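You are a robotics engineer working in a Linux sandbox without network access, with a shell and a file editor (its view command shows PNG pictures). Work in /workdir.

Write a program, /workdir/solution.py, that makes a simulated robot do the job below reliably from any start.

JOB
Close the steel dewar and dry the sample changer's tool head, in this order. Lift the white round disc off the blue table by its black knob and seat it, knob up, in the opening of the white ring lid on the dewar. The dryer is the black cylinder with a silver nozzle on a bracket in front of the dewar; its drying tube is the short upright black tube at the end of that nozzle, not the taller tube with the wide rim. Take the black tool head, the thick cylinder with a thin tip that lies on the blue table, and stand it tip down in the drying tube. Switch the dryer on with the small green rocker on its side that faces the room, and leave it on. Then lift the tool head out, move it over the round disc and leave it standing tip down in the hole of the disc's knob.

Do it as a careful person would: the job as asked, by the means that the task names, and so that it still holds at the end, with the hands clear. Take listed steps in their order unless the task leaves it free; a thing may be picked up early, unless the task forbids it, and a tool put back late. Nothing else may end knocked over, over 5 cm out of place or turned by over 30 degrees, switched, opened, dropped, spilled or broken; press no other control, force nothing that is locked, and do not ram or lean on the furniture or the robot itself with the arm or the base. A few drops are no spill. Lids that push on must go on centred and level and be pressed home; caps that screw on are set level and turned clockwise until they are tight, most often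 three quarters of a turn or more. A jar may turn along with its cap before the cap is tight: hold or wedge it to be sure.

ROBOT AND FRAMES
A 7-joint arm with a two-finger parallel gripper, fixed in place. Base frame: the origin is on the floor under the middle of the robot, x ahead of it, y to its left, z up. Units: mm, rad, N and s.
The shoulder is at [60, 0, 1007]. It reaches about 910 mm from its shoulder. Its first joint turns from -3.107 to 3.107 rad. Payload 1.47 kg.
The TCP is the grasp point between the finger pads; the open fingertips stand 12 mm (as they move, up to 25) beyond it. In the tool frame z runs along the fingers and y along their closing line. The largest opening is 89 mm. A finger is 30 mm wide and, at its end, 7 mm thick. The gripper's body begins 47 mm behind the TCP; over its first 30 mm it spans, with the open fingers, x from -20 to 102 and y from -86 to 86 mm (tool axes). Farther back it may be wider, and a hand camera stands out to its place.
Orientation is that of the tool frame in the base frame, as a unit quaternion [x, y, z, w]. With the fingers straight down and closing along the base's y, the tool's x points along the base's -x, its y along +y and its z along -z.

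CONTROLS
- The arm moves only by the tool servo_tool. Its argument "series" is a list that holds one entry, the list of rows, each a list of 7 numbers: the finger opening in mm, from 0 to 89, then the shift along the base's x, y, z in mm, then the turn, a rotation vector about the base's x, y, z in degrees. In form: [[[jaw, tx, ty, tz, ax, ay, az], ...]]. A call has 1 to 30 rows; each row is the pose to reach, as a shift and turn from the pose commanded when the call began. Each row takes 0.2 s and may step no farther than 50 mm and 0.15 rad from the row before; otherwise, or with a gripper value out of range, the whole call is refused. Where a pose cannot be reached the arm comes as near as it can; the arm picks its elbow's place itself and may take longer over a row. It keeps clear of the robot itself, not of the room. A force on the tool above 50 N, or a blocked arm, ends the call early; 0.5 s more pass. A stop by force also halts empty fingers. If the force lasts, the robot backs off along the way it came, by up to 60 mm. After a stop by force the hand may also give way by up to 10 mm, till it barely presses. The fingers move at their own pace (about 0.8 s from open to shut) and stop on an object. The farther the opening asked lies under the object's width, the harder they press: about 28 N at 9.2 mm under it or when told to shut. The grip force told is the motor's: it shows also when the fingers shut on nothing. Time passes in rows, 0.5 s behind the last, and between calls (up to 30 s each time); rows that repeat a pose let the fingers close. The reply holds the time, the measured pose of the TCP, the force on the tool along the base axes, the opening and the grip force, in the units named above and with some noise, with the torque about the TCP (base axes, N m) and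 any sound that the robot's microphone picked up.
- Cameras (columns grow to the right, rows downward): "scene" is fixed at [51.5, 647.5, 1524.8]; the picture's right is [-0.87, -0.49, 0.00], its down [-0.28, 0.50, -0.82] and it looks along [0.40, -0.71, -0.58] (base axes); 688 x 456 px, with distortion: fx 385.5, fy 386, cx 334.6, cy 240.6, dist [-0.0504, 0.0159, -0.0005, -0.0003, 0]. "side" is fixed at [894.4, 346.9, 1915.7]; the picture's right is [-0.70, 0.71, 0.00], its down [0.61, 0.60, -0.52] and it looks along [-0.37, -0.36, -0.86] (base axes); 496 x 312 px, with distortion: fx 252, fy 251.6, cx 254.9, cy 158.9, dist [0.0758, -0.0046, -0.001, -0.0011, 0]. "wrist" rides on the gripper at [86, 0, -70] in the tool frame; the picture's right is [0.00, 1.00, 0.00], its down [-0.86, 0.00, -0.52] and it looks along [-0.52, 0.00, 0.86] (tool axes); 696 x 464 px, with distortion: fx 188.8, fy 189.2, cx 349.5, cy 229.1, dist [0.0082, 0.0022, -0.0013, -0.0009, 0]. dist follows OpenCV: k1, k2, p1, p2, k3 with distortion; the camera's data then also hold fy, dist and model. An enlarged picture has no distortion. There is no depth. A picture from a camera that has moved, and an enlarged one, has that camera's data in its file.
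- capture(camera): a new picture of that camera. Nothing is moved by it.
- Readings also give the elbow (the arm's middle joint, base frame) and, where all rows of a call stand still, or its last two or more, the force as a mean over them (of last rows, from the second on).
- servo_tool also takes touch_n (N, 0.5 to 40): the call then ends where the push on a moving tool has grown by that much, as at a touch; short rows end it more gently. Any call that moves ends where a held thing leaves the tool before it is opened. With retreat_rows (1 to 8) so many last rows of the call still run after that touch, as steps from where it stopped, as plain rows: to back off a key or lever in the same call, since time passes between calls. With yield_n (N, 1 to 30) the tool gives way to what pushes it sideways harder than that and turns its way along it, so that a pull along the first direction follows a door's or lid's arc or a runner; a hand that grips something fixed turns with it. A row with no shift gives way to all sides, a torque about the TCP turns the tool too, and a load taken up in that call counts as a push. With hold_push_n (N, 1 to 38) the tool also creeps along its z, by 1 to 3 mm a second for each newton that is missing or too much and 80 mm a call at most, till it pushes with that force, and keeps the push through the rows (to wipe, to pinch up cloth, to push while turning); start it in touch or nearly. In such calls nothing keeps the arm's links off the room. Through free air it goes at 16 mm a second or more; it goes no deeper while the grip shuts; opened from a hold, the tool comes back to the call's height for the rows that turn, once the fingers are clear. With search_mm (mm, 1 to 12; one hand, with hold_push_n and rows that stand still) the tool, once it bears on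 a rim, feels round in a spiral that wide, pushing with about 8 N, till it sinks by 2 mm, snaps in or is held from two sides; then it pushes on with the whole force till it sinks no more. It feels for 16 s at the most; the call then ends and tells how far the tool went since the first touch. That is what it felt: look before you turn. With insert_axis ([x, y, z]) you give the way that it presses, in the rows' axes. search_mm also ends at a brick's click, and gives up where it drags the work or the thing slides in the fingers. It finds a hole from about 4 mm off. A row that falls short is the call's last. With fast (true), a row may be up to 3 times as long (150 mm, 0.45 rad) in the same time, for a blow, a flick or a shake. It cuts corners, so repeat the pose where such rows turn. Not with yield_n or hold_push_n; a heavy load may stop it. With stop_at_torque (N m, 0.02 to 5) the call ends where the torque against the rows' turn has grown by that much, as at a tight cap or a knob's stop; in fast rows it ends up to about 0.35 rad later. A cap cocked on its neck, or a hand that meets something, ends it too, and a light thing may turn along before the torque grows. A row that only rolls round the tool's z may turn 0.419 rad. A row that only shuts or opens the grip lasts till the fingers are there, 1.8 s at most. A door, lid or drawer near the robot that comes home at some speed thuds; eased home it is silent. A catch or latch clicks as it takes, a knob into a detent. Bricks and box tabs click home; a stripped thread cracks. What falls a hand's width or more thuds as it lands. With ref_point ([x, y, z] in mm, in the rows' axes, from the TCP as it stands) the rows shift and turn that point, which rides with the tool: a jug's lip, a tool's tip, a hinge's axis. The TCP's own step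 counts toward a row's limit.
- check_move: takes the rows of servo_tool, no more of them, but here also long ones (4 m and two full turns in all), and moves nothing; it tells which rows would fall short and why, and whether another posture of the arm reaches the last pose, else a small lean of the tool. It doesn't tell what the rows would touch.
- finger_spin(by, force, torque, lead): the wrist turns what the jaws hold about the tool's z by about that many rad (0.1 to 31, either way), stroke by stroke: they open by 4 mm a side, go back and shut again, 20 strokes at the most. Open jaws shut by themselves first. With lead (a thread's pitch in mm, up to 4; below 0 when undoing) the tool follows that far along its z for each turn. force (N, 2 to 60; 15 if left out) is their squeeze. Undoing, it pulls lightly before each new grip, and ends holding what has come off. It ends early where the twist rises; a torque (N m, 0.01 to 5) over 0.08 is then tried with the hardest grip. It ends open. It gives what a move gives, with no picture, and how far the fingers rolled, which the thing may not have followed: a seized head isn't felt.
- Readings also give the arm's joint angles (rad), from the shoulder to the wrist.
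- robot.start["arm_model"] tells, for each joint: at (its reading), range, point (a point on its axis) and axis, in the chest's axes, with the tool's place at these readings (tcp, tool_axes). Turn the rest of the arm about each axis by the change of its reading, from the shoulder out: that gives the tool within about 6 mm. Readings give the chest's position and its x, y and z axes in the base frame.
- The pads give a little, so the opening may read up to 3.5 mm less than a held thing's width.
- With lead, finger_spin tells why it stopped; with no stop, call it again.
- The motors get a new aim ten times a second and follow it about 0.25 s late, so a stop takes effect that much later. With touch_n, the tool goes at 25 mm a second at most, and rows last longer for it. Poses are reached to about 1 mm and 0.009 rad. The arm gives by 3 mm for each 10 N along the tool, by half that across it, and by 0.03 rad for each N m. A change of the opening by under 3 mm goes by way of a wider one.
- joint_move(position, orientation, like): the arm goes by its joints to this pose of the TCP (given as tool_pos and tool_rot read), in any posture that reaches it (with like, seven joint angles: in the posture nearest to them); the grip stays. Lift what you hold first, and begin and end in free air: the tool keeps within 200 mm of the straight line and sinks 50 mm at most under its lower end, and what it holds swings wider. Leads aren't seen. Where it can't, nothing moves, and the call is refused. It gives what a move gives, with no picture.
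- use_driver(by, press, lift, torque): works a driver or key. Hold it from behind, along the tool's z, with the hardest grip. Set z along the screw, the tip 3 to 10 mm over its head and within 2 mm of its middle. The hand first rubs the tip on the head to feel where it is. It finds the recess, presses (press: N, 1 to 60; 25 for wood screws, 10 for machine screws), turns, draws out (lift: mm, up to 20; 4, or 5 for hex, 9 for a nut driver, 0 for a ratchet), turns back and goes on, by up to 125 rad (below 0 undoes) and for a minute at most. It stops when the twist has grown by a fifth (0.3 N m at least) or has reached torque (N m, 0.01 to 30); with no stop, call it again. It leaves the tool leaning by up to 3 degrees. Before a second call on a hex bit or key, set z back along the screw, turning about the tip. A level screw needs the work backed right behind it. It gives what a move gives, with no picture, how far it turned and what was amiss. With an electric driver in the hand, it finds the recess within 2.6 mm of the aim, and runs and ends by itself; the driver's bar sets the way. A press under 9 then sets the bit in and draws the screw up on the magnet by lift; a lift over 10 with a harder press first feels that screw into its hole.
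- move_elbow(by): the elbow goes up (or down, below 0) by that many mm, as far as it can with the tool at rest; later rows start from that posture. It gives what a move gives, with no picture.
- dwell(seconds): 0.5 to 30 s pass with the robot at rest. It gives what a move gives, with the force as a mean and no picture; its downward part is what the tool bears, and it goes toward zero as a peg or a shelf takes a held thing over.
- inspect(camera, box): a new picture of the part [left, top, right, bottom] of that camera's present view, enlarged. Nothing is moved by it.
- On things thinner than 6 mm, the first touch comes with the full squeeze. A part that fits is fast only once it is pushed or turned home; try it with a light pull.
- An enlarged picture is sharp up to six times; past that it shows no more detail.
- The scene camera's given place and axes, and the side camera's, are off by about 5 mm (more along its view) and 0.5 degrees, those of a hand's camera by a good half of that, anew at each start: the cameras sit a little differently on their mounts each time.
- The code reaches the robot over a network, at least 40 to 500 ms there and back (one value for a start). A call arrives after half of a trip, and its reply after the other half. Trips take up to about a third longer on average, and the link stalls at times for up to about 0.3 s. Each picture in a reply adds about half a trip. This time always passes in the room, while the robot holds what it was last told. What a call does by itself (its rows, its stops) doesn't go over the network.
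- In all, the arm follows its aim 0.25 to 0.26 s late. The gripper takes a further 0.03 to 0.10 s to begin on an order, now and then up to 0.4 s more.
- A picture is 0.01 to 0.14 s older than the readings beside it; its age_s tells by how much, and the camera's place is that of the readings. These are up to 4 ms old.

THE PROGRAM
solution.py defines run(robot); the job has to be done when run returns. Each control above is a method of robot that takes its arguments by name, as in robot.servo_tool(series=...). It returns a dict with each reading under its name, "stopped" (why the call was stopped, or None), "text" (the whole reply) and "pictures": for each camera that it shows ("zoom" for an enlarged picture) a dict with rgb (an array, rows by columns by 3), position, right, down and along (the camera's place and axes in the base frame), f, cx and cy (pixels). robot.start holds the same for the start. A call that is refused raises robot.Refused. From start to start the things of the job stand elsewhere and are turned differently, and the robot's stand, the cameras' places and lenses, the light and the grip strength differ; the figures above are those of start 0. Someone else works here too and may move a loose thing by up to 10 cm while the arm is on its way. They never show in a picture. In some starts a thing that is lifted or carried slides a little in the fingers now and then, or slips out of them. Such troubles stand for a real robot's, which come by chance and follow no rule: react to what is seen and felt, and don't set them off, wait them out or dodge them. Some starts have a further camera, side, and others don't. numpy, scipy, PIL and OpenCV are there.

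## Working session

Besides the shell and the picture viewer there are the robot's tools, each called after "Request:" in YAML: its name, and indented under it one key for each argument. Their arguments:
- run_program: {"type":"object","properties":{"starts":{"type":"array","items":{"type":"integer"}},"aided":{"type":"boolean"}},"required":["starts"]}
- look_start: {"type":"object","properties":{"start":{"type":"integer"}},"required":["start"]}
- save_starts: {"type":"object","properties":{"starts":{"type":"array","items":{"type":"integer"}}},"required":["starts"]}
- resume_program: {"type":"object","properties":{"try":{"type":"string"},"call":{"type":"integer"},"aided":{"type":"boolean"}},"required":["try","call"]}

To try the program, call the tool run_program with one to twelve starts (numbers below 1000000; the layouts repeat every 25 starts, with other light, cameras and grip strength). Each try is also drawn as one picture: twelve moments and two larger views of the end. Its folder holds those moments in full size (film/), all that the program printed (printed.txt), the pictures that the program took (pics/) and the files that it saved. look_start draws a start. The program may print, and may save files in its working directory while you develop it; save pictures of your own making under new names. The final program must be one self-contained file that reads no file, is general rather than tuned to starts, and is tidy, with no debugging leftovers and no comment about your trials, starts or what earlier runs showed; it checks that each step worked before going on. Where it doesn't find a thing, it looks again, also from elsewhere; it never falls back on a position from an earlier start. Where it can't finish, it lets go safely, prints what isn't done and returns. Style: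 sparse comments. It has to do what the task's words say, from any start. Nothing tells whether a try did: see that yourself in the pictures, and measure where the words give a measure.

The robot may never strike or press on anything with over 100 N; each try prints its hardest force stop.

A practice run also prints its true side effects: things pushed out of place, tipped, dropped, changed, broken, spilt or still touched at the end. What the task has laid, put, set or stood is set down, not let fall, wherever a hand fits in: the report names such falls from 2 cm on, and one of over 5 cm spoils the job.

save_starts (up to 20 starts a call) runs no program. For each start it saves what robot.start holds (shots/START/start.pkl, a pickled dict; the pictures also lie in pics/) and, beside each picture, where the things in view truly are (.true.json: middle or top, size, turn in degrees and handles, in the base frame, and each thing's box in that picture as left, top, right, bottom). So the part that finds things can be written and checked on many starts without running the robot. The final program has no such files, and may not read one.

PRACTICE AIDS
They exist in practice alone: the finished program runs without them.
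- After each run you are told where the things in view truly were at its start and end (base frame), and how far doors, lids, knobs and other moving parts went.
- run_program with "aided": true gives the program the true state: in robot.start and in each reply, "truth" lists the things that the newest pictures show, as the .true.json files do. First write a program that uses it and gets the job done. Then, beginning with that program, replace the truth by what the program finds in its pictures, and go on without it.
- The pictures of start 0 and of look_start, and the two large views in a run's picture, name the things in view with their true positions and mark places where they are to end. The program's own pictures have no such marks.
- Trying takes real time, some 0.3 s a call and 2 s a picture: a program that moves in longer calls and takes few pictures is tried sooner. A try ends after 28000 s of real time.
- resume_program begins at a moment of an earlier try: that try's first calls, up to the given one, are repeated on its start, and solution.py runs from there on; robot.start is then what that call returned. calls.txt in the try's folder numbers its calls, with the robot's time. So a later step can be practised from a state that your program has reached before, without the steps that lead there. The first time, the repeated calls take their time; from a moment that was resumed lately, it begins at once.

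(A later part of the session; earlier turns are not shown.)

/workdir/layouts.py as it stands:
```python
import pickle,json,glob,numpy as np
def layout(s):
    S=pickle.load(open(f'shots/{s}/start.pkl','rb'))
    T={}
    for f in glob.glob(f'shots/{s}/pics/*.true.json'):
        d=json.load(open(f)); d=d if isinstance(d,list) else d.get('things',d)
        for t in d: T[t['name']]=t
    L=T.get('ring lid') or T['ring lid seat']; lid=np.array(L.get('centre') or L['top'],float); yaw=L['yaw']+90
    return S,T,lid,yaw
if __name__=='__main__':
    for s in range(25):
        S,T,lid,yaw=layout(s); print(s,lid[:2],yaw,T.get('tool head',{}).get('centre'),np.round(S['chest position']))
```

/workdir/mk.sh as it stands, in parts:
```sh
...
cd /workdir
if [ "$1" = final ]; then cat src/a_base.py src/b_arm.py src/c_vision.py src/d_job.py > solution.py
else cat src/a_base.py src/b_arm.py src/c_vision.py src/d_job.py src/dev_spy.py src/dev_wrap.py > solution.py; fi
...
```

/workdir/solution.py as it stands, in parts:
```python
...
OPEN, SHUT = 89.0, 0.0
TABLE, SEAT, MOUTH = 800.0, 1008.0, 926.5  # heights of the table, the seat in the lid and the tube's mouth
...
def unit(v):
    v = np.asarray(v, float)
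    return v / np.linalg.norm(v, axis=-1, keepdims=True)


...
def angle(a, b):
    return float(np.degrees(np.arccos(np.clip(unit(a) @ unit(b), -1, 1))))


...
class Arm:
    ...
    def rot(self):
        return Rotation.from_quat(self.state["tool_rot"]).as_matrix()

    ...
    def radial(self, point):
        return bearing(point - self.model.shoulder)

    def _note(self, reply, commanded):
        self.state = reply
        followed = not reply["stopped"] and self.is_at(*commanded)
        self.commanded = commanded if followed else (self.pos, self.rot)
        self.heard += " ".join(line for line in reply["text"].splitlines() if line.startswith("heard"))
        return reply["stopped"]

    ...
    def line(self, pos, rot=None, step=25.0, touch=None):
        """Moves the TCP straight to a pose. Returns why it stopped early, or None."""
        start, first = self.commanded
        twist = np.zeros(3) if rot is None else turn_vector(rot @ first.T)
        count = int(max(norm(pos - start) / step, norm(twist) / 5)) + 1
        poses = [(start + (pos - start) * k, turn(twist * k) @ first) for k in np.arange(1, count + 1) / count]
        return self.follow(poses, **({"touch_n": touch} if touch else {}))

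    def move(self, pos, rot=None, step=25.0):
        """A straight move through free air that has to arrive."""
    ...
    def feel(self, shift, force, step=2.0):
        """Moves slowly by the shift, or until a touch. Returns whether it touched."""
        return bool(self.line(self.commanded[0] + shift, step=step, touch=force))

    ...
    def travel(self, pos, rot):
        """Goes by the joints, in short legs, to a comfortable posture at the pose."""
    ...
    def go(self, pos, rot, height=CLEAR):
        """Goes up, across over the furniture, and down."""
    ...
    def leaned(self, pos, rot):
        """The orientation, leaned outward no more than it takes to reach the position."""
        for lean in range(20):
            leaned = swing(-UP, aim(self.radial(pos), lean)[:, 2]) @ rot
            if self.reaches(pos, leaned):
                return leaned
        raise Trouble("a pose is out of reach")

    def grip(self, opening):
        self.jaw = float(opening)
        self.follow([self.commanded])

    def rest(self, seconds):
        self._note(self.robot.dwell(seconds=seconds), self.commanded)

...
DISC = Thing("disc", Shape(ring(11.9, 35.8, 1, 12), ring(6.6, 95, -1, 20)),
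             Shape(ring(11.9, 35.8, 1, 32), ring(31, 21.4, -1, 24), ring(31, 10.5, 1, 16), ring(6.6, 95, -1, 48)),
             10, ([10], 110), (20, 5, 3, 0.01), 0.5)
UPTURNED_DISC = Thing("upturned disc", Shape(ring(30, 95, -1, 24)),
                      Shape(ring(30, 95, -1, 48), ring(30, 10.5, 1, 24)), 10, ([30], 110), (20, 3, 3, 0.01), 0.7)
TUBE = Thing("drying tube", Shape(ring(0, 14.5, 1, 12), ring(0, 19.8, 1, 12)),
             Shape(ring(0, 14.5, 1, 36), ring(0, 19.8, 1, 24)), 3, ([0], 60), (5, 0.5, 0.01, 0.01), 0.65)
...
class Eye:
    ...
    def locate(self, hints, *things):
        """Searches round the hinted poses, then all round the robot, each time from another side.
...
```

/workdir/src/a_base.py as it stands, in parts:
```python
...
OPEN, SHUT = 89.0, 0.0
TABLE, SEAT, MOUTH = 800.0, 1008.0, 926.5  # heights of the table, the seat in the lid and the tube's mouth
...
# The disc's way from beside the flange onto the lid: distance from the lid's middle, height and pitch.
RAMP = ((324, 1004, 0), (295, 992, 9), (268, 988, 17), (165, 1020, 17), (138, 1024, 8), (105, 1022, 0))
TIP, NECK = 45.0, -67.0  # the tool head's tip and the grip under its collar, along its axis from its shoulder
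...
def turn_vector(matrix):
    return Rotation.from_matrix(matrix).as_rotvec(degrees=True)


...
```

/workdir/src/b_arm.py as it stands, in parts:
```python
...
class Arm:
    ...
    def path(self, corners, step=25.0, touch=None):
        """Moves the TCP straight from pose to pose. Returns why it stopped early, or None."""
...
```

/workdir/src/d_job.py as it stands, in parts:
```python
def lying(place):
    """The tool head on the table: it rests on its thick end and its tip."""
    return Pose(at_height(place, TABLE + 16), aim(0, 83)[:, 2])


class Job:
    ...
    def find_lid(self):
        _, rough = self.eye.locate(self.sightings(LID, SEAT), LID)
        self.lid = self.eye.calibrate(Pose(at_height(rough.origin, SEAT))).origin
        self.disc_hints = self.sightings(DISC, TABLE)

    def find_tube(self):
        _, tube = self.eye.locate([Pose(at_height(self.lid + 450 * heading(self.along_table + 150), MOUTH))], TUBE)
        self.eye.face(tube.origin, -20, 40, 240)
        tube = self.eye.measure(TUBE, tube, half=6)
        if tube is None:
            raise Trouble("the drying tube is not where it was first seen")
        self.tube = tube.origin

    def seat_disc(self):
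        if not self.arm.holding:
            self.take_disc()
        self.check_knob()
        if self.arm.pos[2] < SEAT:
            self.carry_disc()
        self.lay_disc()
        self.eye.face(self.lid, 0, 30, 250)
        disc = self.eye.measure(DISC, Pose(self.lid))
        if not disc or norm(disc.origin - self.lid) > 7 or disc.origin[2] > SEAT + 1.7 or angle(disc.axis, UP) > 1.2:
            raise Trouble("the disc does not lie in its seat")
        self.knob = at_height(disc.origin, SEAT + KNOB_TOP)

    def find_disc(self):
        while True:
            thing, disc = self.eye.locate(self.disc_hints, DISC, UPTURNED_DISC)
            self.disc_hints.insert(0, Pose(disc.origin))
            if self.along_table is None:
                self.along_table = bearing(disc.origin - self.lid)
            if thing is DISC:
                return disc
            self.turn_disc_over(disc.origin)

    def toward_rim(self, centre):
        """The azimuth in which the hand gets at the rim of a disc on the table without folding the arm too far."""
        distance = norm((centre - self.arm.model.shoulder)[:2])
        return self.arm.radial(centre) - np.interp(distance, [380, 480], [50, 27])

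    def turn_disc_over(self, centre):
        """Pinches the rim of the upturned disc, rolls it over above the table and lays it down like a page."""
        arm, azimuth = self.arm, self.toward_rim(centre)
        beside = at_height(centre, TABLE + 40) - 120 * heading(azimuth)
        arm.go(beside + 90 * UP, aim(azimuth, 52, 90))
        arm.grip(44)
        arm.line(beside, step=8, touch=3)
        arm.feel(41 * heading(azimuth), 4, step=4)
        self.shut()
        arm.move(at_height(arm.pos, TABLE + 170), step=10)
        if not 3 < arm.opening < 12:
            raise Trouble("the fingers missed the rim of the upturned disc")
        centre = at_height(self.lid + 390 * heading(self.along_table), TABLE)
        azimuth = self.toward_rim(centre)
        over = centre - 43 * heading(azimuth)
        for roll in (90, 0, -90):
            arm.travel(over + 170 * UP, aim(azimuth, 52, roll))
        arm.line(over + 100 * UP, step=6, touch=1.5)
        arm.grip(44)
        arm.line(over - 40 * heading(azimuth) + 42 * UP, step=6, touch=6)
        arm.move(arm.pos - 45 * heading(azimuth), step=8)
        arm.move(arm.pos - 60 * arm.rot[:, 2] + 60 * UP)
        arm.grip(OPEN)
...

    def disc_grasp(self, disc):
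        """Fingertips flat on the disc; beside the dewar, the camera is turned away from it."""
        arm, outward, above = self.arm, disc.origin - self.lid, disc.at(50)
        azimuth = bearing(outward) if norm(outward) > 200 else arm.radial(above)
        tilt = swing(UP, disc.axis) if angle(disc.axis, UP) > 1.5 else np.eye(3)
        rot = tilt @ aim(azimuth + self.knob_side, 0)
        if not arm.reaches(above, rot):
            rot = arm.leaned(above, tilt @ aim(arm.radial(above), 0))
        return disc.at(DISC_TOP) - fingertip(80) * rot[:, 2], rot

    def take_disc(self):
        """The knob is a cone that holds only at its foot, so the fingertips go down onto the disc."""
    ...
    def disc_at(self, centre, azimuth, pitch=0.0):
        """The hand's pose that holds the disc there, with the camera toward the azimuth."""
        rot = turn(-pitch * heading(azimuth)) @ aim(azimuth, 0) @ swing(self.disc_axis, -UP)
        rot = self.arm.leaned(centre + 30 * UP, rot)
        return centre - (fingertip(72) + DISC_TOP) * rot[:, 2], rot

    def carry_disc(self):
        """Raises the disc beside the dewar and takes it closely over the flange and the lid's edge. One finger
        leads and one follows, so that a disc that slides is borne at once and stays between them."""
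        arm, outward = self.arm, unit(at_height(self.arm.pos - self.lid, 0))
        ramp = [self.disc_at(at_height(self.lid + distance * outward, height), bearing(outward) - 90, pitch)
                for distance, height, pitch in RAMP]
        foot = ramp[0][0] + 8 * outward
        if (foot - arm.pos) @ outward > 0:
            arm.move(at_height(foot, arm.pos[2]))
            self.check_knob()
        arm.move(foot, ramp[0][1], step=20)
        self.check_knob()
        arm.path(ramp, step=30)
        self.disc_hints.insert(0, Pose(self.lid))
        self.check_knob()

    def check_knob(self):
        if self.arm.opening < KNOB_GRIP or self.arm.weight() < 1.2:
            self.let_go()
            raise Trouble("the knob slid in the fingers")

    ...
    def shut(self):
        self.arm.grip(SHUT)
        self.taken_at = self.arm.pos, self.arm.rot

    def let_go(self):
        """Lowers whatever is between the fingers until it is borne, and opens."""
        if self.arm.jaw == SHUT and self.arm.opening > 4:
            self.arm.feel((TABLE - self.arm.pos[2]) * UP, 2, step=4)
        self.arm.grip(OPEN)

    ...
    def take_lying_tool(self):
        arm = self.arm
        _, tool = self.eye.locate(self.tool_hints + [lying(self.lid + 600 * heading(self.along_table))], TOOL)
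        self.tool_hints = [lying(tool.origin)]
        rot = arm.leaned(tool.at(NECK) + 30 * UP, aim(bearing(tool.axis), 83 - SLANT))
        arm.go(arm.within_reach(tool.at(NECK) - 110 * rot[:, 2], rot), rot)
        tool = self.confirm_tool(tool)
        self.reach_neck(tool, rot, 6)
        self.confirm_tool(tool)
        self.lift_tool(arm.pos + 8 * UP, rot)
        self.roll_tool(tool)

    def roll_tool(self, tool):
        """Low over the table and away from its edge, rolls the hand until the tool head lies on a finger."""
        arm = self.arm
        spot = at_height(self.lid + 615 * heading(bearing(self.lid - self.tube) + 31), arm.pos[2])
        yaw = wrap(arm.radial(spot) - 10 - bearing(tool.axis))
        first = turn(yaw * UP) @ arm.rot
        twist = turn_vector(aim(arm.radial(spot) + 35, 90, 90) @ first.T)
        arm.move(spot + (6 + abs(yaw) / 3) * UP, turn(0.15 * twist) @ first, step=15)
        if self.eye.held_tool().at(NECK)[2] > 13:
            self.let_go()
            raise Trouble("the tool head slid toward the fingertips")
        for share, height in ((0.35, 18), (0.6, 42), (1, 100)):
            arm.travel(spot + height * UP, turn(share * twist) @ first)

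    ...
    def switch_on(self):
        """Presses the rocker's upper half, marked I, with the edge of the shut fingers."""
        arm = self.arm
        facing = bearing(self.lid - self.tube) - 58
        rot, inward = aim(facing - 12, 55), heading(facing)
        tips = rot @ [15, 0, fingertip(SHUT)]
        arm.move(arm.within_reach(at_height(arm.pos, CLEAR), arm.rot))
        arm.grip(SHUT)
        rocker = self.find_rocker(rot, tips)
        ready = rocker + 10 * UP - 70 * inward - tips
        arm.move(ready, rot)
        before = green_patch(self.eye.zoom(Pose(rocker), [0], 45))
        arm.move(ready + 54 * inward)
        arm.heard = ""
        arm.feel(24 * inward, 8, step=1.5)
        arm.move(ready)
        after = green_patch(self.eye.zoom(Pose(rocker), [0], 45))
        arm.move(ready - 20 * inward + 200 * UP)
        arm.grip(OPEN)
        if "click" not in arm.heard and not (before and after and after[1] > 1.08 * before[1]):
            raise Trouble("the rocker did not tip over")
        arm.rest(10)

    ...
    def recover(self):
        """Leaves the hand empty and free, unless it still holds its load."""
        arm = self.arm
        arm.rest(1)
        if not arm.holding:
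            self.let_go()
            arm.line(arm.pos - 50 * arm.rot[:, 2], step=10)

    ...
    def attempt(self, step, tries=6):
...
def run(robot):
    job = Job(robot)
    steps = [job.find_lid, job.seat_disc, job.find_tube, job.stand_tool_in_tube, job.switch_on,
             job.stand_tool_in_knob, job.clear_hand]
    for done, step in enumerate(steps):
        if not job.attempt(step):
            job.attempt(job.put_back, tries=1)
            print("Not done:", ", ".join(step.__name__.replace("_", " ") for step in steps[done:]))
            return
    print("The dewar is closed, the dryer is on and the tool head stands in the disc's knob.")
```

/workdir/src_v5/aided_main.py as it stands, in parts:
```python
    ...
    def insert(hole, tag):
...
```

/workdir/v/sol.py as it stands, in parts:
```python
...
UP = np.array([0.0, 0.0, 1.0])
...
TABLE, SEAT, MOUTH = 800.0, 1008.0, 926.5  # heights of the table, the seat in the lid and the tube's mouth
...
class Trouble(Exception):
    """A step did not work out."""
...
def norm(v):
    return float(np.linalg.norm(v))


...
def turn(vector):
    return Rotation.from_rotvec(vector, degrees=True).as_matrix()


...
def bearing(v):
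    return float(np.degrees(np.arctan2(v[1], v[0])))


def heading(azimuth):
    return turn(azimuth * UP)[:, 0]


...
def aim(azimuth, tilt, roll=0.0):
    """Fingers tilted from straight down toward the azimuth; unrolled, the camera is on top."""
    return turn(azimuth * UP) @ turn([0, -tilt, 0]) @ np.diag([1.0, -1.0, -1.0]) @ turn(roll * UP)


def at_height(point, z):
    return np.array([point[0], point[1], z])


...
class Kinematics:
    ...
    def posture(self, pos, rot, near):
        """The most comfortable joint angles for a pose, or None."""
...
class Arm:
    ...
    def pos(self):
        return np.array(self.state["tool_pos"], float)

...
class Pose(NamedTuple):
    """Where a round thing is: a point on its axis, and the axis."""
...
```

```bash
cd /workdir; python3 - <<'E'
def sub(path, old, new):
    s=open(path).read(); assert s.count(old)==1,(path,old,s.count(old)); open(path,'w').write(s.replace(old,new))
sub('src/d_job.py','''        if self.arm.pos[2] < SEAT:
            self.carry_disc()''','''        if norm((self.arm.pos - self.lid)[:2]) > 200:
            self.carry_disc()''')
sub('src/d_job.py','''        arm.path(ramp, step=30)
        self.disc_hints.insert(0, Pose(self.lid))
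        self.check_knob()''','''        self.disc_hints.insert(0, Pose(self.lid))
        if arm.path(ramp, step=30):
            raise Trouble("the disc did not get over the flange")
        self.check_knob()''')
sub('src/d_job.py','''* UP, 2, step=4)''','''* UP, 3, step=4)''')
E
sh mk.sh final; cp solution.py v/sol.py
cat > t47.py <<'E'
import sys,numpy as np
sys.path.insert(0,'v'); from sol import *
from layouts import layout
from multiprocessing import Pool
def one(a):
    s,(u,v),roll,sides=a
    S,T,lid,yaw=layout(s); K=Kinematics(S)
    c=at_height(lid+turn(yaw*UP)@[u,v,0],840); rad=bearing(c-K.shoulder)
    out='%2d (%3d,%d) d=%.0f rad=%2.0f'%(s,u,v,norm((c-K.shoulder)[:2]),rad-yaw)
    for side in sides:
        az=rad+side; p=c-100*heading(az)
        q=K.posture(p,aim(az,52,roll),np.zeros(7)); 
        if q is None: out+=' | %3d   --                      '%side; continue
        out+=' | %3d q3..7 %4.1f %.1f %4.1f %.1f %4.1f'%(side,*q[2:])
    return out
if __name__=='__main__':
    with Pool(4) as P:
        print('\n'.join(P.map(one,[(s,uv,-90,(-25,-40,-55)) for s in (19,15,4,10) for uv in ((-20,320),(20,400),(90,490))])))
        print('\n'.join(P.map(one,[(s,(-10,380),90,(-60,-70,-80)) for s in (19,8,15,3,4,10,0)])))
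E
python3 t47.py
```

```text
969 solution.py
19 (-20,320) d=353 rad= 8 | -25   --                       | -40 q3..7 -0.0 3.0 -1.3 1.0  0.9 | -55 q3..7  0.0 2.7 -1.0 1.1  1.0
19 ( 20,400) d=411 rad=19 | -25 q3..7  0.1 3.0 -1.8 0.6  0.9 | -40 q3..7  0.0 2.8 -1.4 0.9  0.9 | -55 q3..7 -0.0 2.6 -1.1 1.0  1.0
19 ( 90,490) d=510 rad=26 | -25 q3..7 -0.0 2.7 -2.0 0.6  1.0 | -40 q3..7 -0.0 2.6 -1.5 0.8  0.9 | -55 q3..7 -0.0 2.3 -1.2 1.0  0.9
15 (-20,320) d=505 rad=23 | -25 q3..7 -0.0 2.7 -2.0 0.6  1.0 | -40 q3..7 -0.0 2.6 -1.5 0.8  0.9 | -55 q3..7 -0.0 2.3 -1.2 1.0  0.9
15 ( 20,400) d=576 rad=28 | -25 q3..7  0.0 2.5 -2.0 0.5  0.9 | -40 q3..7 -0.0 2.3 -1.6 0.8  0.8 | -55 q3..7 -0.0 2.1 -1.2 1.0  0.8
15 ( 90,490) d=682 rad=32 | -25 q3..7 -0.0 2.1 -1.9 0.5  0.8 | -40 q3..7 -0.1 2.0 -1.5 0.7  0.6 | -55 q3..7 -0.1 1.7 -1.2 0.9  0.6
 4 (-20,320) d=618 rad=23 | -25 q3..7 -0.0 2.3 -2.0 0.5  0.9 | -40 q3..7 -0.0 2.2 -1.5 0.7  0.8 | -55 q3..7 -0.1 2.0 -1.2 0.9  0.7
 4 ( 20,400) d=688 rad=28 | -25 q3..7 -0.0 2.1 -1.9 0.5  0.8 | -40 q3..7 -0.1 2.0 -1.5 0.7  0.6 | -55 q3..7 -0.1 1.7 -1.2 0.9  0.6
 4 ( 90,490) d=794 rad=32 | -25 q3..7 -0.1 1.7 -1.6 0.4  0.5 | -40 q3..7 -0.1 1.5 -1.3 0.7  0.4 | -55 q3..7 -0.1 1.2 -1.0 1.0  0.3
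10 (-20,320) d=618 rad=14 | -25 q3..7 -0.0 2.3 -2.0 0.5  0.9 | -40 q3..7 -0.0 2.2 -1.5 0.7  0.8 | -55 q3..7 -0.1 2.0 -1.2 0.9  0.7
10 ( 20,400) d=680 rad=20 | -25 q3..7 -0.0 2.1 -1.9 0.5  0.8 | -40 q3..7 -0.1 2.0 -1.5 0.7  0.6 | -55 q3..7 -0.1 1.7 -1.2 0.9  0.6
10 ( 90,490) d=779 rad=24 | -25 q3..7 -0.1 1.7 -1.7 0.4  0.5 | -40 q3..7 -0.1 1.6 -1.3 0.7  0.4 | -55 q3..7 -0.1 1.3 -1.0 1.0  0.3
19 (-10,380) d=376 rad=17 | -60 q3..7 -0.0 2.6 -1.0 1.1 -2.1 | -70 q3..7 -0.0 2.5 -0.9 1.2 -2.1 | -80 q3..7 -0.0 2.3 -0.8 1.3 -2.1
 8 (-10,380) d=414 rad= 9 | -60 q3..7 -0.0 2.5 -1.1 1.1 -2.2 | -70 q3..7 -0.0 2.4 -0.9 1.2 -2.2 | -80 q3..7 -0.0 2.2 -0.8 1.3 -2.2
15 (-10,380) d=540 rad=28 | -60 q3..7 -0.0 2.2 -1.1 1.0 -2.3 | -70 q3..7 -0.0 2.0 -1.0 1.2 -2.3 | -80 q3..7 -0.0 1.8 -0.9 1.3 -2.4
 3 (-10,380) d=608 rad=30 | -60 q3..7 -0.1 1.9 -1.1 1.0 -2.4 | -70 q3..7 -0.1 1.7 -1.0 1.2 -2.5 | -80 q3..7 -0.1 1.4 -0.8 1.3 -2.5
 4 (-10,380) d=653 rad=28 | -60 q3..7 -0.1 1.8 -1.1 1.0 -2.5 | -70 q3..7 -0.1 1.5 -0.9 1.2 -2.5 | -80 q3..7 -0.1 1.2 -0.8 1.4 -2.6
10 (-10,380) d=645 rad=19 | -60 q3..7 -0.1 1.8 -1.1 1.0 -2.5 | -70 q3..7 -0.1 1.5 -1.0 1.2 -2.5 | -80 q3..7 -0.1 1.2 -0.8 1.4 -2.6
 0 (-10,380) d=630 rad=15 | -60 q3..7 -0.1 1.8 -1.1 1.0 -2.5 | -70 q3..7 -0.1 1.6 -1.0 1.2 -2.5 | -80 q3..7 -0.1 1.3 -0.8 1.4 -2.5
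```

```bash
cd /workdir; python3 - <<'E'
s=open('src/d_job.py').read()
a=s.index('    def find_disc(self):'); b=s.index('    def disc_grasp(self, disc):')
s=s[:a]+'''    def find_disc(self):
        thing, disc = self.eye.locate(self.disc_hints, DISC, UPTURNED_DISC)
        if self.along_table is None:
            self.along_table = bearing(disc.origin - self.lid)
        if thing is UPTURNED_DISC:
            self.turn_disc_over(disc.origin)
            _, disc = self.eye.locate(self.disc_hints, DISC)
        self.disc_hints.insert(0, Pose(disc.origin))
        return disc

    def turn_disc_over(self, centre):
        """Pinches the rim of a disc that fell on its knob, rolls it over and lays it down like a page."""
        arm = self.arm
        azimuth = arm.radial(centre) - np.interp(norm((centre - arm.model.shoulder)[:2]), [400, 500], [60, 33])
        beside = at_height(centre, TABLE + 40) - 120 * heading(azimuth)
        arm.go(beside + 90 * UP, aim(azimuth, 52, -90))
        arm.grip(44)
        arm.line(beside, step=8, touch=3)
        arm.feel(41 * heading(azimuth), 4, step=4)
        self.shut()
        arm.move(at_height(arm.pos, TABLE + 170), step=10)
        if not 3 < arm.opening < 12:
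            raise Trouble("the fingers missed the rim of the upturned disc")
        centre = at_height(self.lid + 385 * heading(self.along_table), TABLE)
        self.disc_hints.insert(0, Pose(centre))
        azimuth = arm.radial(centre) - 65
        over = centre - 43 * heading(azimuth)
        for roll in (-90, 0, 90):
            arm.travel(over + 170 * UP, aim(azimuth, 52, roll))
        arm.line(over + 100 * UP, step=6, touch=1.5)
        arm.grip(44)
        arm.line(over - 40 * heading(azimuth) + 42 * UP, step=6, touch=6)
        arm.move(arm.pos - 45 * heading(azimuth), step=8)
        arm.move(arm.pos - 60 * arm.rot[:, 2] + 60 * UP)
        arm.grip(OPEN)

'''+s[b:]
open('src/d_job.py','w').write(s)
E
cat > src/exp22.py <<'E'

SAVE_PICS = True
def _run(robot):
    import builtins
    global print
    job = Job(robot); arm = job.arm; T = robot.truth
    job.find_lid(); lid = job.lid
    home = np.array(T['round disc']['centre']); out = unit(at_height(home - lid, 0))
    rng = np.random.default_rng(int(abs(home[0] * 7 + home[1])))
    notes = []
    def state():
        robot.capture(camera='scene'); t = T['round disc']; c = np.array(t['centre']) - lid
        port = np.array(T['disc port']['top']) - t['centre']
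        return '(v%.0f u%.0f z%.0f t%d)' % (c @ out, c @ np.cross(out, UP), t['centre'][2], angle(port, -UP))
    def note(text):
        c = arm.pos - lid
        notes.append('%s @%.0f,%.0f %s' % (text.split(': ')[-1][:34] if 'stopped in' not in text else 'left', norm(c[:2]), arm.pos[2], state()))
    print = note
    for k in range(CYCLES):
        ok = job.attempt(job.seat_disc)
        builtins.print(k, 'OK' if ok else 'FAILED', *notes, sep='; ') if notes or not ok else builtins.print(k, end=' ')
        notes.clear()
        if not ok: return
        try:
            job.take_disc()
            arm.move(at_height(arm.pos, 1060), arm.leaned(at_height(arm.pos, 1060), arm.rot))
            p, r = job.disc_at(at_height(lid + rng.uniform(335, 420) * out, 1034), bearing(out) - 90)
            if FLIP:
                q, r = job.disc_at(at_height(lid + 250 * out, 1024), bearing(out) - 90)
                arm.move(q, r); arm.grip(80); arm.rest(2); arm.grip(OPEN); builtins.print('dropped', state())
            else:
                arm.move(p, r); p = at_height(p, 845); arm.move(p, arm.leaned(p, aim(bearing(out), 0))); job.let_go()
                arm.move(arm.pos + 50 * UP)
        except Trouble as e: job.recover(); builtins.print('back', state(), end=' ')
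        job.disc_hints.insert(0, Pose(at_height(lid + 380 * out, TABLE)))
CYCLES, FLIP = 4, True
E
sh mk.sh dev; cat src/exp22.py >> solution.py
```

```text
1038 solution.py
```

Request:
run_program:
  starts: [19,14,0,18]
  aided: true

```text
start 19: the program ran to its end; ended at 498 s after 278 calls; force stops 0; side effects: disc was dropped, not set down; picture: runs/052_start19/film.png
truly, at the start (base frame, mm): round disc middle [451.0, 119.0, 815.0], turned 174.0 degrees; ring lid seat top [429.0, -268.0, 1008.0], turned -90.0 degrees; tool head middle [402.0, 372.0, 825.0], turned -90.0 degrees; drying tube top [185.0, -654.0, 882.0], turned -90.0 degrees; dryer switch middle [147.0, -498.0, 863.0], turned to 12.0 degrees (shut 12.0, open -12.0); disc port top [451.0, 119.0, 786.0], turned 174.0 degrees; ring lid middle [429.0, -268.0, 1005.0], turned -90.0 degrees; green sample puck middle [495.0, -228.0, 862.0], turned -90.0 degrees; blue sample puck middle [465.0, -334.0, 862.0], turned -90.0 degrees; yellow cable tag middle [431.0, -98.0, 825.0], turned to 0.0 degrees (shut -70.0, open 70.0); small spot lamp middle [648.0, -66.0, 943.0], turned -90.0 degrees
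truly, at the end (base frame, mm): round disc middle [492.0, 116.0, 815.0], turned 143.0 degrees; ring lid seat top [431.0, -268.0, 1008.0], turned -89.0 degrees; tool head middle [402.0, 372.0, 825.0], turned -90.0 degrees; drying tube top [185.0, -654.0, 882.0], turned -90.0 degrees; disc port top [492.0, 116.0, 845.0], turned 143.0 degrees; spot lamp lead middle [599.0, -41.0, 883.0]; right shutter lamp middle [602.0, 77.0, 885.0], turned -97.0 degrees; small spot lamp middle [648.0, -66.0, 943.0], turned -90.0 degrees; yellow cable tag middle [431.0, -98.0, 825.0], turned to 0.0 degrees (shut -70.0, open 70.0); ring lid middle [431.0, -268.0, 1005.0], turned -89.0 degrees; x-ray lamp middle [614.0, 150.0, 885.0], turned -90.0 degrees; right mirror knob middle [745.0, -4.0, 1033.0], turned to 40.0 degrees (shut -150.0, open 150.0); lamp lead middle [661.0, 63.0, 809.0]; left shutter lamp middle [652.0, 227.0, 885.0], turned -90.0 degrees; lamp lead middle [666.0, 115.0, 809.0]; blue sample puck middle [465.0, -334.0, 862.0], turned -90.0 degrees
truly, parts that move: dryer switch turns from 12 (shut) to -12 (open) degrees: 12 at the start, 12 to 12 on the way, 12 at the end; yellow cable tag turns from -70 (shut) to 70 (open) degrees: 0 at the start, 0 to 0 on the way, 0 at the end; right mirror knob turns from -150 (shut) to 150 (open) degrees: 40 at the start, 40 to 40 on the way, 40 at the end; left mirror knob turns from -150 (shut) to 150 (open) degrees: 0 at the start, 0 to 0 on the way, 0 at the end; cream cable tag turns from -70 (shut) to 70 (open) degrees: -0 at the start, -0 to -0 on the way, -0 at the end; goniometer turntable turns from -16 (shut) to 16 (open) degrees: 0 at the start, 0 to 0 on the way, 0 at the end
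0; OK; the knob is not between the finger @388,824 (v338 u-12 z815 t0)
dropped (v396 u-10 z815 t180)
1 back (v1 u-1 z1023 t0) 2 dropped (v380 u23 z815 t180)
3 dropped (v387 u41 z815 t180)

start 14: the program ran to its end; ended at 473 s after 260 calls; force stops 0; side effects: xray lamp tipped; right lamp tipped; xray lamp was pushed out of place; right lamp was pushed out of place; disc was dropped, not set down; picture: runs/052_start14/film.png
truly, at the start (base frame, mm): round disc middle [244.0, 559.0, 815.0], turned 22.0 degrees; ring lid seat top [528.0, 291.0, 1008.0], turned -45.0 degrees; tool head middle [56.0, 724.0, 825.0], turned -45.0 degrees; drying tube top [628.0, -154.0, 882.0], turned -45.0 degrees; disc port top [244.0, 559.0, 786.0], turned 22.0 degrees; ring lid middle [528.0, 291.0, 1005.0], turned -45.0 degrees
truly, at the end (base frame, mm): round disc middle [356.0, 695.0, 821.0], turned 142.0 degrees; ring lid seat top [528.0, 289.0, 1008.0], turned -44.0 degrees; tool head middle [56.0, 724.0, 825.0], turned -45.0 degrees; drying tube top [628.0, -154.0, 882.0], turned -45.0 degrees; disc port top [352.0, 687.0, 850.0], turned 142.0 degrees; spot lamp lead middle [488.0, 571.0, 883.0]; ring lid middle [528.0, 289.0, 1005.0], turned -44.0 degrees; small spot lamp middle [540.0, 589.0, 943.0], turned -45.0 degrees; right mirror knob middle [565.0, 701.0, 1033.0], turned to 40.0 degrees (shut -150.0, open 150.0); lamp lead middle [464.0, 726.0, 829.0]; blue sample puck middle [600.0, 269.0, 862.0], turned -45.0 degrees; left shutter lamp middle [341.0, 813.0, 885.0], turned -59.0 degrees; lamp lead middle [428.0, 757.0, 814.0]; left mirror knob middle [408.0, 850.0, 1039.0], turned to 0.0 degrees (shut -150.0, open 150.0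); goniometer turntable middle [721.0, 618.0, 994.0], turned to 0.0 degrees (shut -16.0, open 16.0); x-ray lamp middle [320.0, 798.0, 823.0], turned 57.0 degrees
truly, parts that move: dryer switch turns from 12 (shut) to -12 (open) degrees: 12 at the start, 12 to 12 on the way, 12 at the end; right mirror knob turns from -150 (shut) to 150 (open) degrees: 40 at the start, 40 to 40 on the way, 40 at the end; cream cable tag turns from -70 (shut) to 70 (open) degrees: -0 at the start, -0 to -0 on the way, -0 at the end; yellow cable tag turns from -70 (shut) to 70 (open) degrees: 0 at the start, 0 to 0 on the way, 0 at the end; left mirror knob turns from -150 (shut) to 150 (open) degrees: 0 at the start, 0 to 0 on the way, 0 at the end; goniometer turntable turns from -16 (shut) to 16 (open) degrees: 0 at the start, 0 to 0 on the way, 0 at the end
0 back (v-3 u1 z1023 t0) 1 back (v-1 u-1 z1023 t0) 2 dropped (v363 u116 z815 t180)
3; OK; left @362,902 (v371 u4 z815 t0)
dropped (v403 u176 z821 t162)

start 0: the program ran to its end; ended at 645 s after 298 calls; force stops 0; side effects: right lamp tipped; right lamp was pushed out of place; disc was dropped, not set down; picture: runs/052_start0/film.png
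truly, at the start (base frame, mm): round disc middle [680.0, 203.0, 815.0], turned 91.0 degrees; ring lid seat top [679.0, -218.0, 1008.0], turned -90.0 degrees; tool head middle [652.0, 422.0, 825.0], turned -90.0 degrees; drying tube top [435.0, -604.0, 882.0], turned -90.0 degrees; disc port top [680.0, 203.0, 786.0], turned 91.0 degrees
truly, at the end (base frame, mm): round disc middle [775.0, 99.0, 820.0], turned -92.0 degrees; ring lid seat top [678.0, -218.0, 1008.0], turned -90.0 degrees; tool head middle [652.0, 422.0, 825.0], turned -90.0 degrees; drying tube top [435.0, -604.0, 882.0], turned -90.0 degrees; disc port top [768.0, 97.0, 849.0], turned -92.0 degrees; cream cable tag middle [668.0, -54.0, 834.0], turned to -0.0 degrees (shut -70.0, open 70.0); yellow cable tag middle [681.0, -48.0, 825.0], turned to 0.0 degrees (shut -70.0, open 70.0); spot lamp lead middle [851.0, 11.0, 882.0]; ring lid middle [678.0, -218.0, 1005.0], turned -90.0 degrees; small spot lamp middle [899.0, -16.0, 943.0], turned -95.0 degrees; x-ray lamp middle [864.0, 200.0, 885.0], turned -90.0 degrees; right mirror knob middle [995.0, 46.0, 1033.0], turned to 40.0 degrees (shut -150.0, open 150.0); lamp lead middle [920.0, 104.0, 810.0]; left shutter lamp middle [902.0, 276.0, 885.0], turned -90.0 degrees; lamp lead middle [916.0, 165.0, 809.0]; blue sample puck middle [715.0, -284.0, 862.0], turned -90.0 degrees
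truly, parts that move: cream cable tag turns from -70 (shut) to 70 (open) degrees: -0 at the start, -0 to -0 on the way, -0 at the end; yellow cable tag turns from -70 (shut) to 70 (open) degrees: 0 at the start, 0 to 0 on the way, 0 at the end; dryer switch turns from 12 (shut) to -12 (open) degrees: 12 at the start, 12 to 12 on the way, 12 at the end; left mirror knob turns from -150 (shut) to 150 (open) degrees: 0 at the start, 0 to 0 on the way, 0 at the end; right mirror knob turns from -150 (shut) to 150 (open) degrees: 40 at the start, 40 to 40 on the way, 40 at the end; goniometer turntable turns from -16 (shut) to 16 (open) degrees: 0 at the start, 0 to 0 on the way, 0 at the end
0; OK; the knob is not between the finger @421,824 (v508 u25 z815 t0)
dropped (v477 u-2 z815 t180)
1 dropped (v484 u31 z815 t180)
2 dropped (v378 u7 z815 t180)
3 dropped (v317 u95 z820 t165)

start 18: the program ran to its end; ended at 695 s after 302 calls; force stops 0; side effects: right lamp tipped; right lamp was pushed out of place; disc was dropped, not set down; picture: runs/052_start18/film.png
truly, at the start (base frame, mm): round disc middle [225.0, 636.0, 815.0], turned -118.0 degrees; ring lid seat top [528.0, 362.0, 1008.0], turned -45.0 degrees; tool head middle [56.0, 795.0, 825.0], turned -45.0 degrees; drying tube top [628.0, -84.0, 882.0], turned -45.0 degrees; disc port top [225.0, 636.0, 786.0], turned -118.0 degrees; ring lid middle [528.0, 362.0, 1005.0], turned -45.0 degrees
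truly, at the end (base frame, mm): round disc middle [336.0, 684.0, 820.0], turned -44.0 degrees; ring lid seat top [526.0, 360.0, 1008.0], turned -44.0 degrees; tool head middle [56.0, 795.0, 825.0], turned -45.0 degrees; drying tube top [628.0, -84.0, 882.0], turned -45.0 degrees; disc port top [330.0, 680.0, 849.0], turned -44.0 degrees; spot lamp lead middle [487.0, 642.0, 883.0]; ring lid middle [526.0, 360.0, 1005.0], turned -44.0 degrees; small spot lamp middle [540.0, 660.0, 943.0], turned -45.0 degrees; x-ray lamp middle [363.0, 788.0, 885.0], turned -45.0 degrees; right mirror knob middle [564.0, 772.0, 1033.0], turned to 40.0 degrees (shut -150.0, open 150.0); lamp lead middle [461.0, 761.0, 809.0]; left shutter lamp middle [336.0, 869.0, 885.0], turned -45.0 degrees; blue sample puck middle [600.0, 340.0, 862.0], turned -45.0 degrees; right shutter lamp middle [398.0, 803.0, 825.0], turned 10.0 degrees; left mirror knob middle [408.0, 921.0, 1039.0], turned to 0.0 degrees (shut -150.0, open 150.0); lamp lead middle [401.0, 854.0, 807.0]
truly, parts that move: dryer switch turns from 12 (shut) to -12 (open) degrees: 12 at the start, 12 to 12 on the way, 12 at the end; right mirror knob turns from -150 (shut) to 150 (open) degrees: 40 at the start, 40 to 40 on the way, 40 at the end; left mirror knob turns from -150 (shut) to 150 (open) degrees: 0 at the start, 0 to 0 on the way, 0 at the end; cream cable tag turns from -70 (shut) to 70 (open) degrees: -0 at the start, -0 to -0 on the way, -0 at the end; yellow cable tag turns from -70 (shut) to 70 (open) degrees: 0 at the start, 0 to 0 on the way, 0 at the end; goniometer turntable turns from -16 (shut) to 16 (open) degrees: 0 at the start, 0 to 0 on the way, 0 at the end
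0 dropped (v392 u18 z815 t180)
1; OK; the knob is not between the finger @379,846 (v343 u45 z815 t0)
dropped (v364 u56 z815 t180)
2 dropped (v412 u54 z815 t180)
3 dropped (v359 u110 z820 t166)
```

```bash
cd /workdir; python3 - <<'E'
def sub(path, old, new):
    s=open(path).read(); assert s.count(old)==1,(path,old,s.count(old)); open(path,'w').write(s.replace(old,new))
J='src/d_job.py'
sub(J,'''        _, tube = self.eye.locate([Pose(at_height(self.lid + 450 * heading(self.along_table + 150), MOUTH))], TUBE)
''','''        toward_tube = heading(bearing(self.disc_hints[0].origin - self.lid) + 150)
        _, tube = self.eye.locate([Pose(at_height(self.lid + 450 * toward_tube, MOUTH))], TUBE)
''')
sub(J,'''        self.tube = tube.origin
''','''        self.tube, self.along_table = tube.origin, bearing(self.lid - tube.origin) + 32.3

    def on_table(self, distance, height=TABLE):
        """A place in the clear strip of the table, at this distance from the lid's middle."""
        return at_height(self.lid + distance * heading(self.along_table), height)
''')
sub(J,'''        if self.along_table is None:
            self.along_table = bearing(disc.origin - self.lid)
''','')
sub(J,'''        centre = at_height(self.lid + 385 * heading(self.along_table), TABLE)
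''','''        centre = self.on_table(385)
''')
sub(J,'''        arm, outward = self.arm, unit(at_height(self.arm.pos - self.lid, 0))
        ramp = [self.disc_at(at_height(self.lid + distance * outward, height), bearing(outward) - 90, pitch)
                for distance, height, pitch in RAMP]
        foot = ramp[0][0] + 8 * outward
        if (foot - arm.pos) @ outward > 0:
            arm.move(at_height(foot, arm.pos[2]))
            self.check_knob()
        arm.move(foot, ramp[0][1], step=20)
        self.check_knob()
        self.disc_hints.insert(0, Pose(self.lid))
        if arm.path(ramp, step=30):
''','''        arm = self.arm
        foot, *ramp = (self.disc_at(self.on_table(*place), self.along_table - 90, pitch) for *place, pitch in RAMP)
        arm.move(at_height(foot[0], arm.pos[2]), step=15)
        self.check_knob()
        arm.move(*foot, step=20)
        self.check_knob()
        self.disc_hints.insert(0, Pose(self.lid))
        if arm.path(ramp, step=30):
''')
sub('src/a_base.py','RAMP = ((324, 1004, 0), (295','RAMP = ((332, 1004, 0), (316, 1003, 0), (295')
sub(J,'''[lying(self.lid + 600 * heading(self.along_table))]''','''[lying(self.on_table(600))]''')
sub(J,'''        spot = at_height(self.lid + 615 * heading(bearing(self.lid - self.tube) + 31), arm.pos[2])''','''        spot = at_height(self.lid + 615 * heading(self.along_table - 1.3), arm.pos[2])''')
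sub(J,'''        facing = bearing(self.lid - self.tube) - 58
''','''        facing = self.along_table - 90
''')
sub(J,'''    steps = [job.find_lid, job.seat_disc, job.find_tube, job''','''    steps = [job.find_lid, job.find_tube, job.seat_disc, job''')
sub(J,'tries=6','tries=10')
E
cat > src/exp23.py <<'E'

SAVE_PICS = False
def _run(robot):
    job = Job(robot); arm = job.arm; T = robot.truth
    job.find_lid(); job.find_tube(); lid = job.lid
    base = job.along_table; out = heading(base)
    home = np.array(T['round disc']['centre'])
    rng = np.random.default_rng(int(abs(home[0] * 7 + home[1])))
    def state():
        robot.capture(camera='scene'); t = T['round disc']; c = np.array(t['centre']) - lid
        port = np.array(T['disc port']['top']) - t['centre']
        return 'v%.0f u%.0f z%.0f t%d' % (c @ out, c @ np.cross(out, UP), t['centre'][2], angle(port, -UP))
    print('along %.1f' % base)
    for k in range(10):
        job.along_table = base
        if not job.attempt(job.take_disc, 2): print('NOT RECOVERED'); return
        delta = (7, 3)[k % 2]; job.along_table = base + delta
        foot, *ramp = (job.disc_at(job.on_table(*place), job.along_table - 90, pitch) for *place, pitch in RAMP)
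        try:
            if arm.pos[2] > SEAT: arm.move(at_height(arm.pos, 1070)); arm.move(at_height(foot[0], 1070), foot[1])
            arm.move(at_height(foot[0], arm.pos[2]), step=15); job.check_knob(); arm.move(*foot, step=20); job.check_knob()
        except Trouble as e:
            job.recover(); print('real', state(), end='; '); continue
        keep = []; rows_ = arm._rows; arm._rows = lambda poses, **k: keep.extend(poses); arm.path(ramp, step=30); arm._rows = rows_
        p, r = arm.commanded; k0 = int(rng.integers(3, 7))
        rows = [[76 if k0 <= k < k0 + 2 else SHUT, *(a - p), *turn_vector(b @ r.T)] for k, (a, b) in enumerate(keep)]
        arm._note(robot.servo_tool(series=[np.round(rows, 3).tolist()]), ramp[-1])
        arm.grip(OPEN); arm.rest(1.5); arm.move(arm.pos + 60 * UP)
        print('d%d r%.0f' % (delta, norm((keep[k0 - 2][0] - lid)[:2])), state(), end='; ')
        t = T['round disc']['centre']
        if t[2] < 790: return
        job.disc_hints.insert(0, Pose(at_height(t, t[2] - 15)))
E
sh mk.sh dev; cat src/exp23.py >> solution.py
```

```text
1038 solution.py
```

Request:
run_program:
  starts: [13,17,2,7]
  aided: true

```text
start 13: the program ran to its end; ended at 874 s after 631 calls; force stops 2, the hardest at 62 N; side effects: right lamp tipped; right lamp was pushed out of place; disc was dropped, not set down; picture: runs/053_start13/film.png
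truly, at the start (base frame, mm): round disc middle [605.0, 170.0, 815.0], turned -171.0 degrees; ring lid seat top [629.0, -218.0, 1008.0], turned -90.0 degrees; tool head middle [602.0, 422.0, 825.0], turned -90.0 degrees; drying tube top [385.0, -604.0, 882.0], turned -90.0 degrees; disc port top [605.0, 170.0, 786.0], turned -171.0 degrees; ring lid middle [629.0, -218.0, 1005.0], turned -90.0 degrees
truly, at the end (base frame, mm): round disc middle [761.0, 37.0, 863.0], turned 59.0 degrees; ring lid seat top [629.0, -218.0, 1008.0], turned -90.0 degrees; tool head middle [602.0, 422.0, 825.0], turned -90.0 degrees; drying tube top [385.0, -604.0, 882.0], turned -90.0 degrees; disc port top [739.0, 38.0, 883.0], turned 59.0 degrees
truly, parts that move: yellow cable tag turns from -70 (shut) to 70 (open) degrees: 0 at the start, 0 to 0 on the way, 0 at the end; dryer switch turns from 12 (shut) to -12 (open) degrees: 12 at the start, 12 to 12 on the way, 12 at the end; red stop button slides from 0 (shut) to 5 (open) mm: 0 at the start, 0 to 0 on the way, 0 at the end; right mirror knob turns from -150 (shut) to 150 (open) degrees: 40 at the start, 40 to 40 on the way, 40 at the end; left mirror knob turns from -150 (shut) to 150 (open) degrees: 0 at the start, 0 to 0 on the way, 0 at the end; cream cable tag turns from -70 (shut) to 70 (open) degrees: -0 at the start, -0 to -0 on the way, -0 at the end; goniometer turntable turns from -16 (shut) to 16 (open) degrees: 0 at the start, 0 to 0 on the way, 0 at the end
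along 89.9
real v346 u-21 z815 t0; d3 r299 v286 u82 z820 t165; real v353 u-27 z815 t0; d3 r308 v439 u38 z815 t180; real v334 u-30 z837 t15; take disc: a move was stopped: the held thing left the tool; the commanded pose is now the measured one
d3 r299 v256 u132 z863 t132; take disc: the disc is not to be found
take disc: the disc is not to be found
NOT RECOVERED

start 17: the program ran to its end; ended at 557 s after 266 calls; force stops 1, the hardest at 65 N; side effects: right lamp tipped; right lamp was pushed out of place; disc was dropped, not set down; picture: runs/053_start17/film.png
truly, at the start (base frame, mm): round disc middle [641.0, 151.0, 815.0], turned -13.0 degrees; ring lid seat top [629.0, -168.0, 1008.0], turned -90.0 degrees; tool head middle [602.0, 472.0, 825.0], turned -90.0 degrees; drying tube top [385.0, -554.0, 882.0], turned -90.0 degrees; disc port top [641.0, 151.0, 786.0], turned -13.0 degrees; ring lid middle [629.0, -168.0, 1005.0], turned -90.0 degrees
truly, at the end (base frame, mm): round disc middle [758.0, 159.0, 823.0], turned -33.0 degrees; ring lid seat top [629.0, -168.0, 1008.0], turned -90.0 degrees; tool head middle [602.0, 472.0, 825.0], turned -90.0 degrees; drying tube top [385.0, -554.0, 882.0], turned -90.0 degrees; disc port top [749.0, 160.0, 851.0], turned -33.0 degrees; x-ray lamp middle [815.0, 252.0, 885.0], turned -91.0 degrees; spot lamp lead middle [798.0, 59.0, 882.0]; cream cable tag middle [618.0, -4.0, 834.0], turned to -0.0 degrees (shut -70.0, open 70.0); yellow cable tag middle [631.0, 2.0, 825.0], turned to 0.0 degrees (shut -70.0, open 70.0); left shutter lamp middle [854.0, 328.0, 885.0], turned -97.0 degrees; small spot lamp middle [848.0, 34.0, 943.0], turned -90.0 degrees; right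 shutter lamp middle [856.0, 224.0, 825.0], turned -27.0 degrees; lamp lead middle [867.0, 216.0, 809.0]; lamp lead middle [868.0, 154.0, 805.0]; left mirror knob middle [940.0, 312.0, 1039.0], turned to 0.0 degrees (shut -150.0, open 150.0); lamp lead middle [889.0, 270.0, 806.0]
truly, parts that move: cream cable tag turns from -70 (shut) to 70 (open) degrees: -0 at the start, -0 to -0 on the way, -0 at the end; yellow cable tag turns from -70 (shut) to 70 (open) degrees: 0 at the start, 0 to 0 on the way, 0 at the end; dryer switch turns from 12 (shut) to -12 (open) degrees: 12 at the start, 12 to 12 on the way, 12 at the end; red stop button slides from 0 (shut) to 5 (open) mm: 0 at the start, 0 to 0 on the way, 0 at the end; right mirror knob turns from -150 (shut) to 150 (open) degrees: 40 at the start, 40 to 40 on the way, 40 at the end; left mirror knob turns from -150 (shut) to 150 (open) degrees: 0 at the start, 0 to 0 on the way, 0 at the end; goniometer turntable turns from -16 (shut) to 16 (open) degrees: 0 at the start, 0 to 0 on the way, 0 at the end
along 89.9
real v331 u-30 z837 t15; take disc: a move was stopped: stopped in row 9: the held thing left the tool; the commanded pose is now the measured one
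d3 r276 v459 u5 z815 t180; real v338 u-23 z815 t0; d3 r287 v288 u89 z820 t166; real v339 u-17 z815 t0; d3 r299 v314 u-32 z844 t16; d7 r287 v342 u89 z820 t166; take disc: the fingers missed the rim of the upturned disc
take disc: the fingers missed the rim of the upturned disc
NOT RECOVERED

start 2: the program ran to its end; ended at 726 s after 328 calls; force stops 2, the hardest at 65 N; side effects: right lamp tipped; right lamp was pushed out of place; picture: runs/053_start2/film.png
truly, at the start (base frame, mm): round disc middle [288.0, 515.0, 815.0], turned -36.0 degrees; ring lid seat top [528.0, 291.0, 1008.0], turned -45.0 degrees; tool head middle [56.0, 724.0, 825.0], turned -45.0 degrees; drying tube top [628.0, -154.0, 882.0], turned -45.0 degrees; dryer switch middle [491.0, -71.0, 863.0], turned to 12.0 degrees (shut 12.0, open -12.0); disc port top [288.0, 515.0, 786.0], turned -36.0 degrees; ring lid middle [528.0, 291.0, 1005.0], turned -45.0 degrees
truly, at the end (base frame, mm): round disc middle [244.0, 625.0, 815.0], turned 45.0 degrees; ring lid seat top [530.0, 289.0, 1008.0], turned -45.0 degrees; tool head middle [56.0, 724.0, 825.0], turned -45.0 degrees; drying tube top [628.0, -154.0, 882.0], turned -45.0 degrees; disc port top [244.0, 625.0, 845.0], turned 45.0 degrees; ring lid middle [530.0, 289.0, 1005.0], turned -45.0 degrees; green sample puck middle [546.0, 366.0, 862.0], turned -45.0 degrees; white sample pin middle [597.0, 290.0, 881.0], turned -45.0 degrees; green sample pin middle [619.0, 279.0, 881.0], turned -45.0 degrees; small spot lamp middle [541.0, 590.0, 943.0], turned -51.0 degrees; blue sample puck middle [600.0, 270.0, 862.0], turned -45.0 degrees; red sample pin middle [615.0, 255.0, 881.0], turned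 -45.0 degrees; spot lamp lead middle [487.0, 575.0, 882.0]; right mirror knob middle [564.0, 701.0, 1033.0], turned to 40.0 degrees (shut -150.0, open 150.0); goniometer turntable middle [721.0, 618.0, 994.0], turned to 0.0 degrees (shut -16.0, open 16.0); x-ray lamp middle [363.0, 717.0, 885.0], turned -45.0 degrees
truly, parts that move: dryer switch turns from 12 (shut) to -12 (open) degrees: 12 at the start, 12 to 12 on the way, 12 at the end; red stop button slides from 0 (shut) to 5 (open) mm: 0 at the start, 0 to 0 on the way, 0 at the end; right mirror knob turns from -150 (shut) to 150 (open) degrees: 40 at the start, 40 to 40 on the way, 40 at the end; yellow cable tag turns from -70 (shut) to 70 (open) degrees: 0 at the start, 0 to 0 on the way, 0 at the end; cream cable tag turns from -70 (shut) to 70 (open) degrees: -0 at the start, -0 to -0 on the way, -0 at the end; left mirror knob turns from -150 (shut) to 150 (open) degrees: 0 at the start, 0 to 0 on the way, 0 at the end; goniometer turntable turns from -16 (shut) to 16 (open) degrees: 0 at the start, 0 to 0 on the way, 0 at the end
along 135.0
real v337 u-19 z815 t0; d3 r276 v442 u-27 z815 t180; real v341 u-24 z815 t0; d3 r276 v140 u-2 z1034 t0; d7 r287 v123 u-14 z1034 t0; d3 r287 v301 u59 z815 t180; real v339 u-20 z815 t0; d3 r287 v300 u85 z820 t165; real v336 u-30 z838 t16; take disc: a move was stopped: stopped in row 4: the held thing left the tool; the commanded pose is now the measured one
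d3 r308 v438 u36 z815 t180;

start 7: the program ran to its end; ended at 174 s after 232 calls; force stops 1, the hardest at 62 N; side effects: none; picture: runs/053_start7/film.png
truly, at the start (base frame, mm): round disc middle [615.0, 272.0, 815.0], turned 84.0 degrees; ring lid seat top [629.0, -168.0, 1008.0], turned -90.0 degrees; tool head middle [602.0, 472.0, 825.0], turned -90.0 degrees; drying tube top [385.0, -554.0, 882.0], turned -90.0 degrees; dryer switch middle [347.0, -398.0, 863.0], turned to 12.0 degrees (shut 12.0, open -12.0); disc port top [615.0, 272.0, 786.0], turned 84.0 degrees
truly, at the end (base frame, mm): round disc middle [103.0, 1059.0, 15.0], turned 155.0 degrees; ring lid seat top [629.0, -168.0, 1008.0], turned -90.0 degrees; tool head middle [602.0, 472.0, 825.0], turned -90.0 degrees; drying tube top [385.0, -554.0, 882.0], turned -90.0 degrees; dryer switch middle [347.0, -398.0, 863.0], turned to 12.0 degrees (shut 12.0, open -12.0); disc port top [103.0, 1059.0, -14.0], turned 155.0 degrees
truly, parts that move: dryer switch turns from 12 (shut) to -12 (open) degrees: 12 at the start, 12 to 12 on the way, 12 at the end; cream cable tag turns from -70 (shut) to 70 (open) degrees: -0 at the start, -0 to -0 on the way, -0 at the end; yellow cable tag turns from -70 (shut) to 70 (open) degrees: 0 at the start, 0 to 0 on the way, 0 at the end; red stop button slides from 0 (shut) to 5 (open) mm: 0 at the start, 0 to 0 on the way, 0 at the end; goniometer turntable turns from -16 (shut) to 16 (open) degrees: 0 at the start, 0 to 0 on the way, 0 at the end; right mirror knob turns from -150 (shut) to 150 (open) degrees: 40 at the start, 40 to 40 on the way, 40 at the end; left mirror knob turns from -150 (shut) to 150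 (open) degrees: 0 at the start, 0 to 0 on the way, 0 at the end
along 89.9
real v347 u-26 z841 t17; take disc: a move was stopped: the held thing left the tool; the commanded pose is now the measured one
take disc: the disc is not to be found
NOT RECOVERED
```

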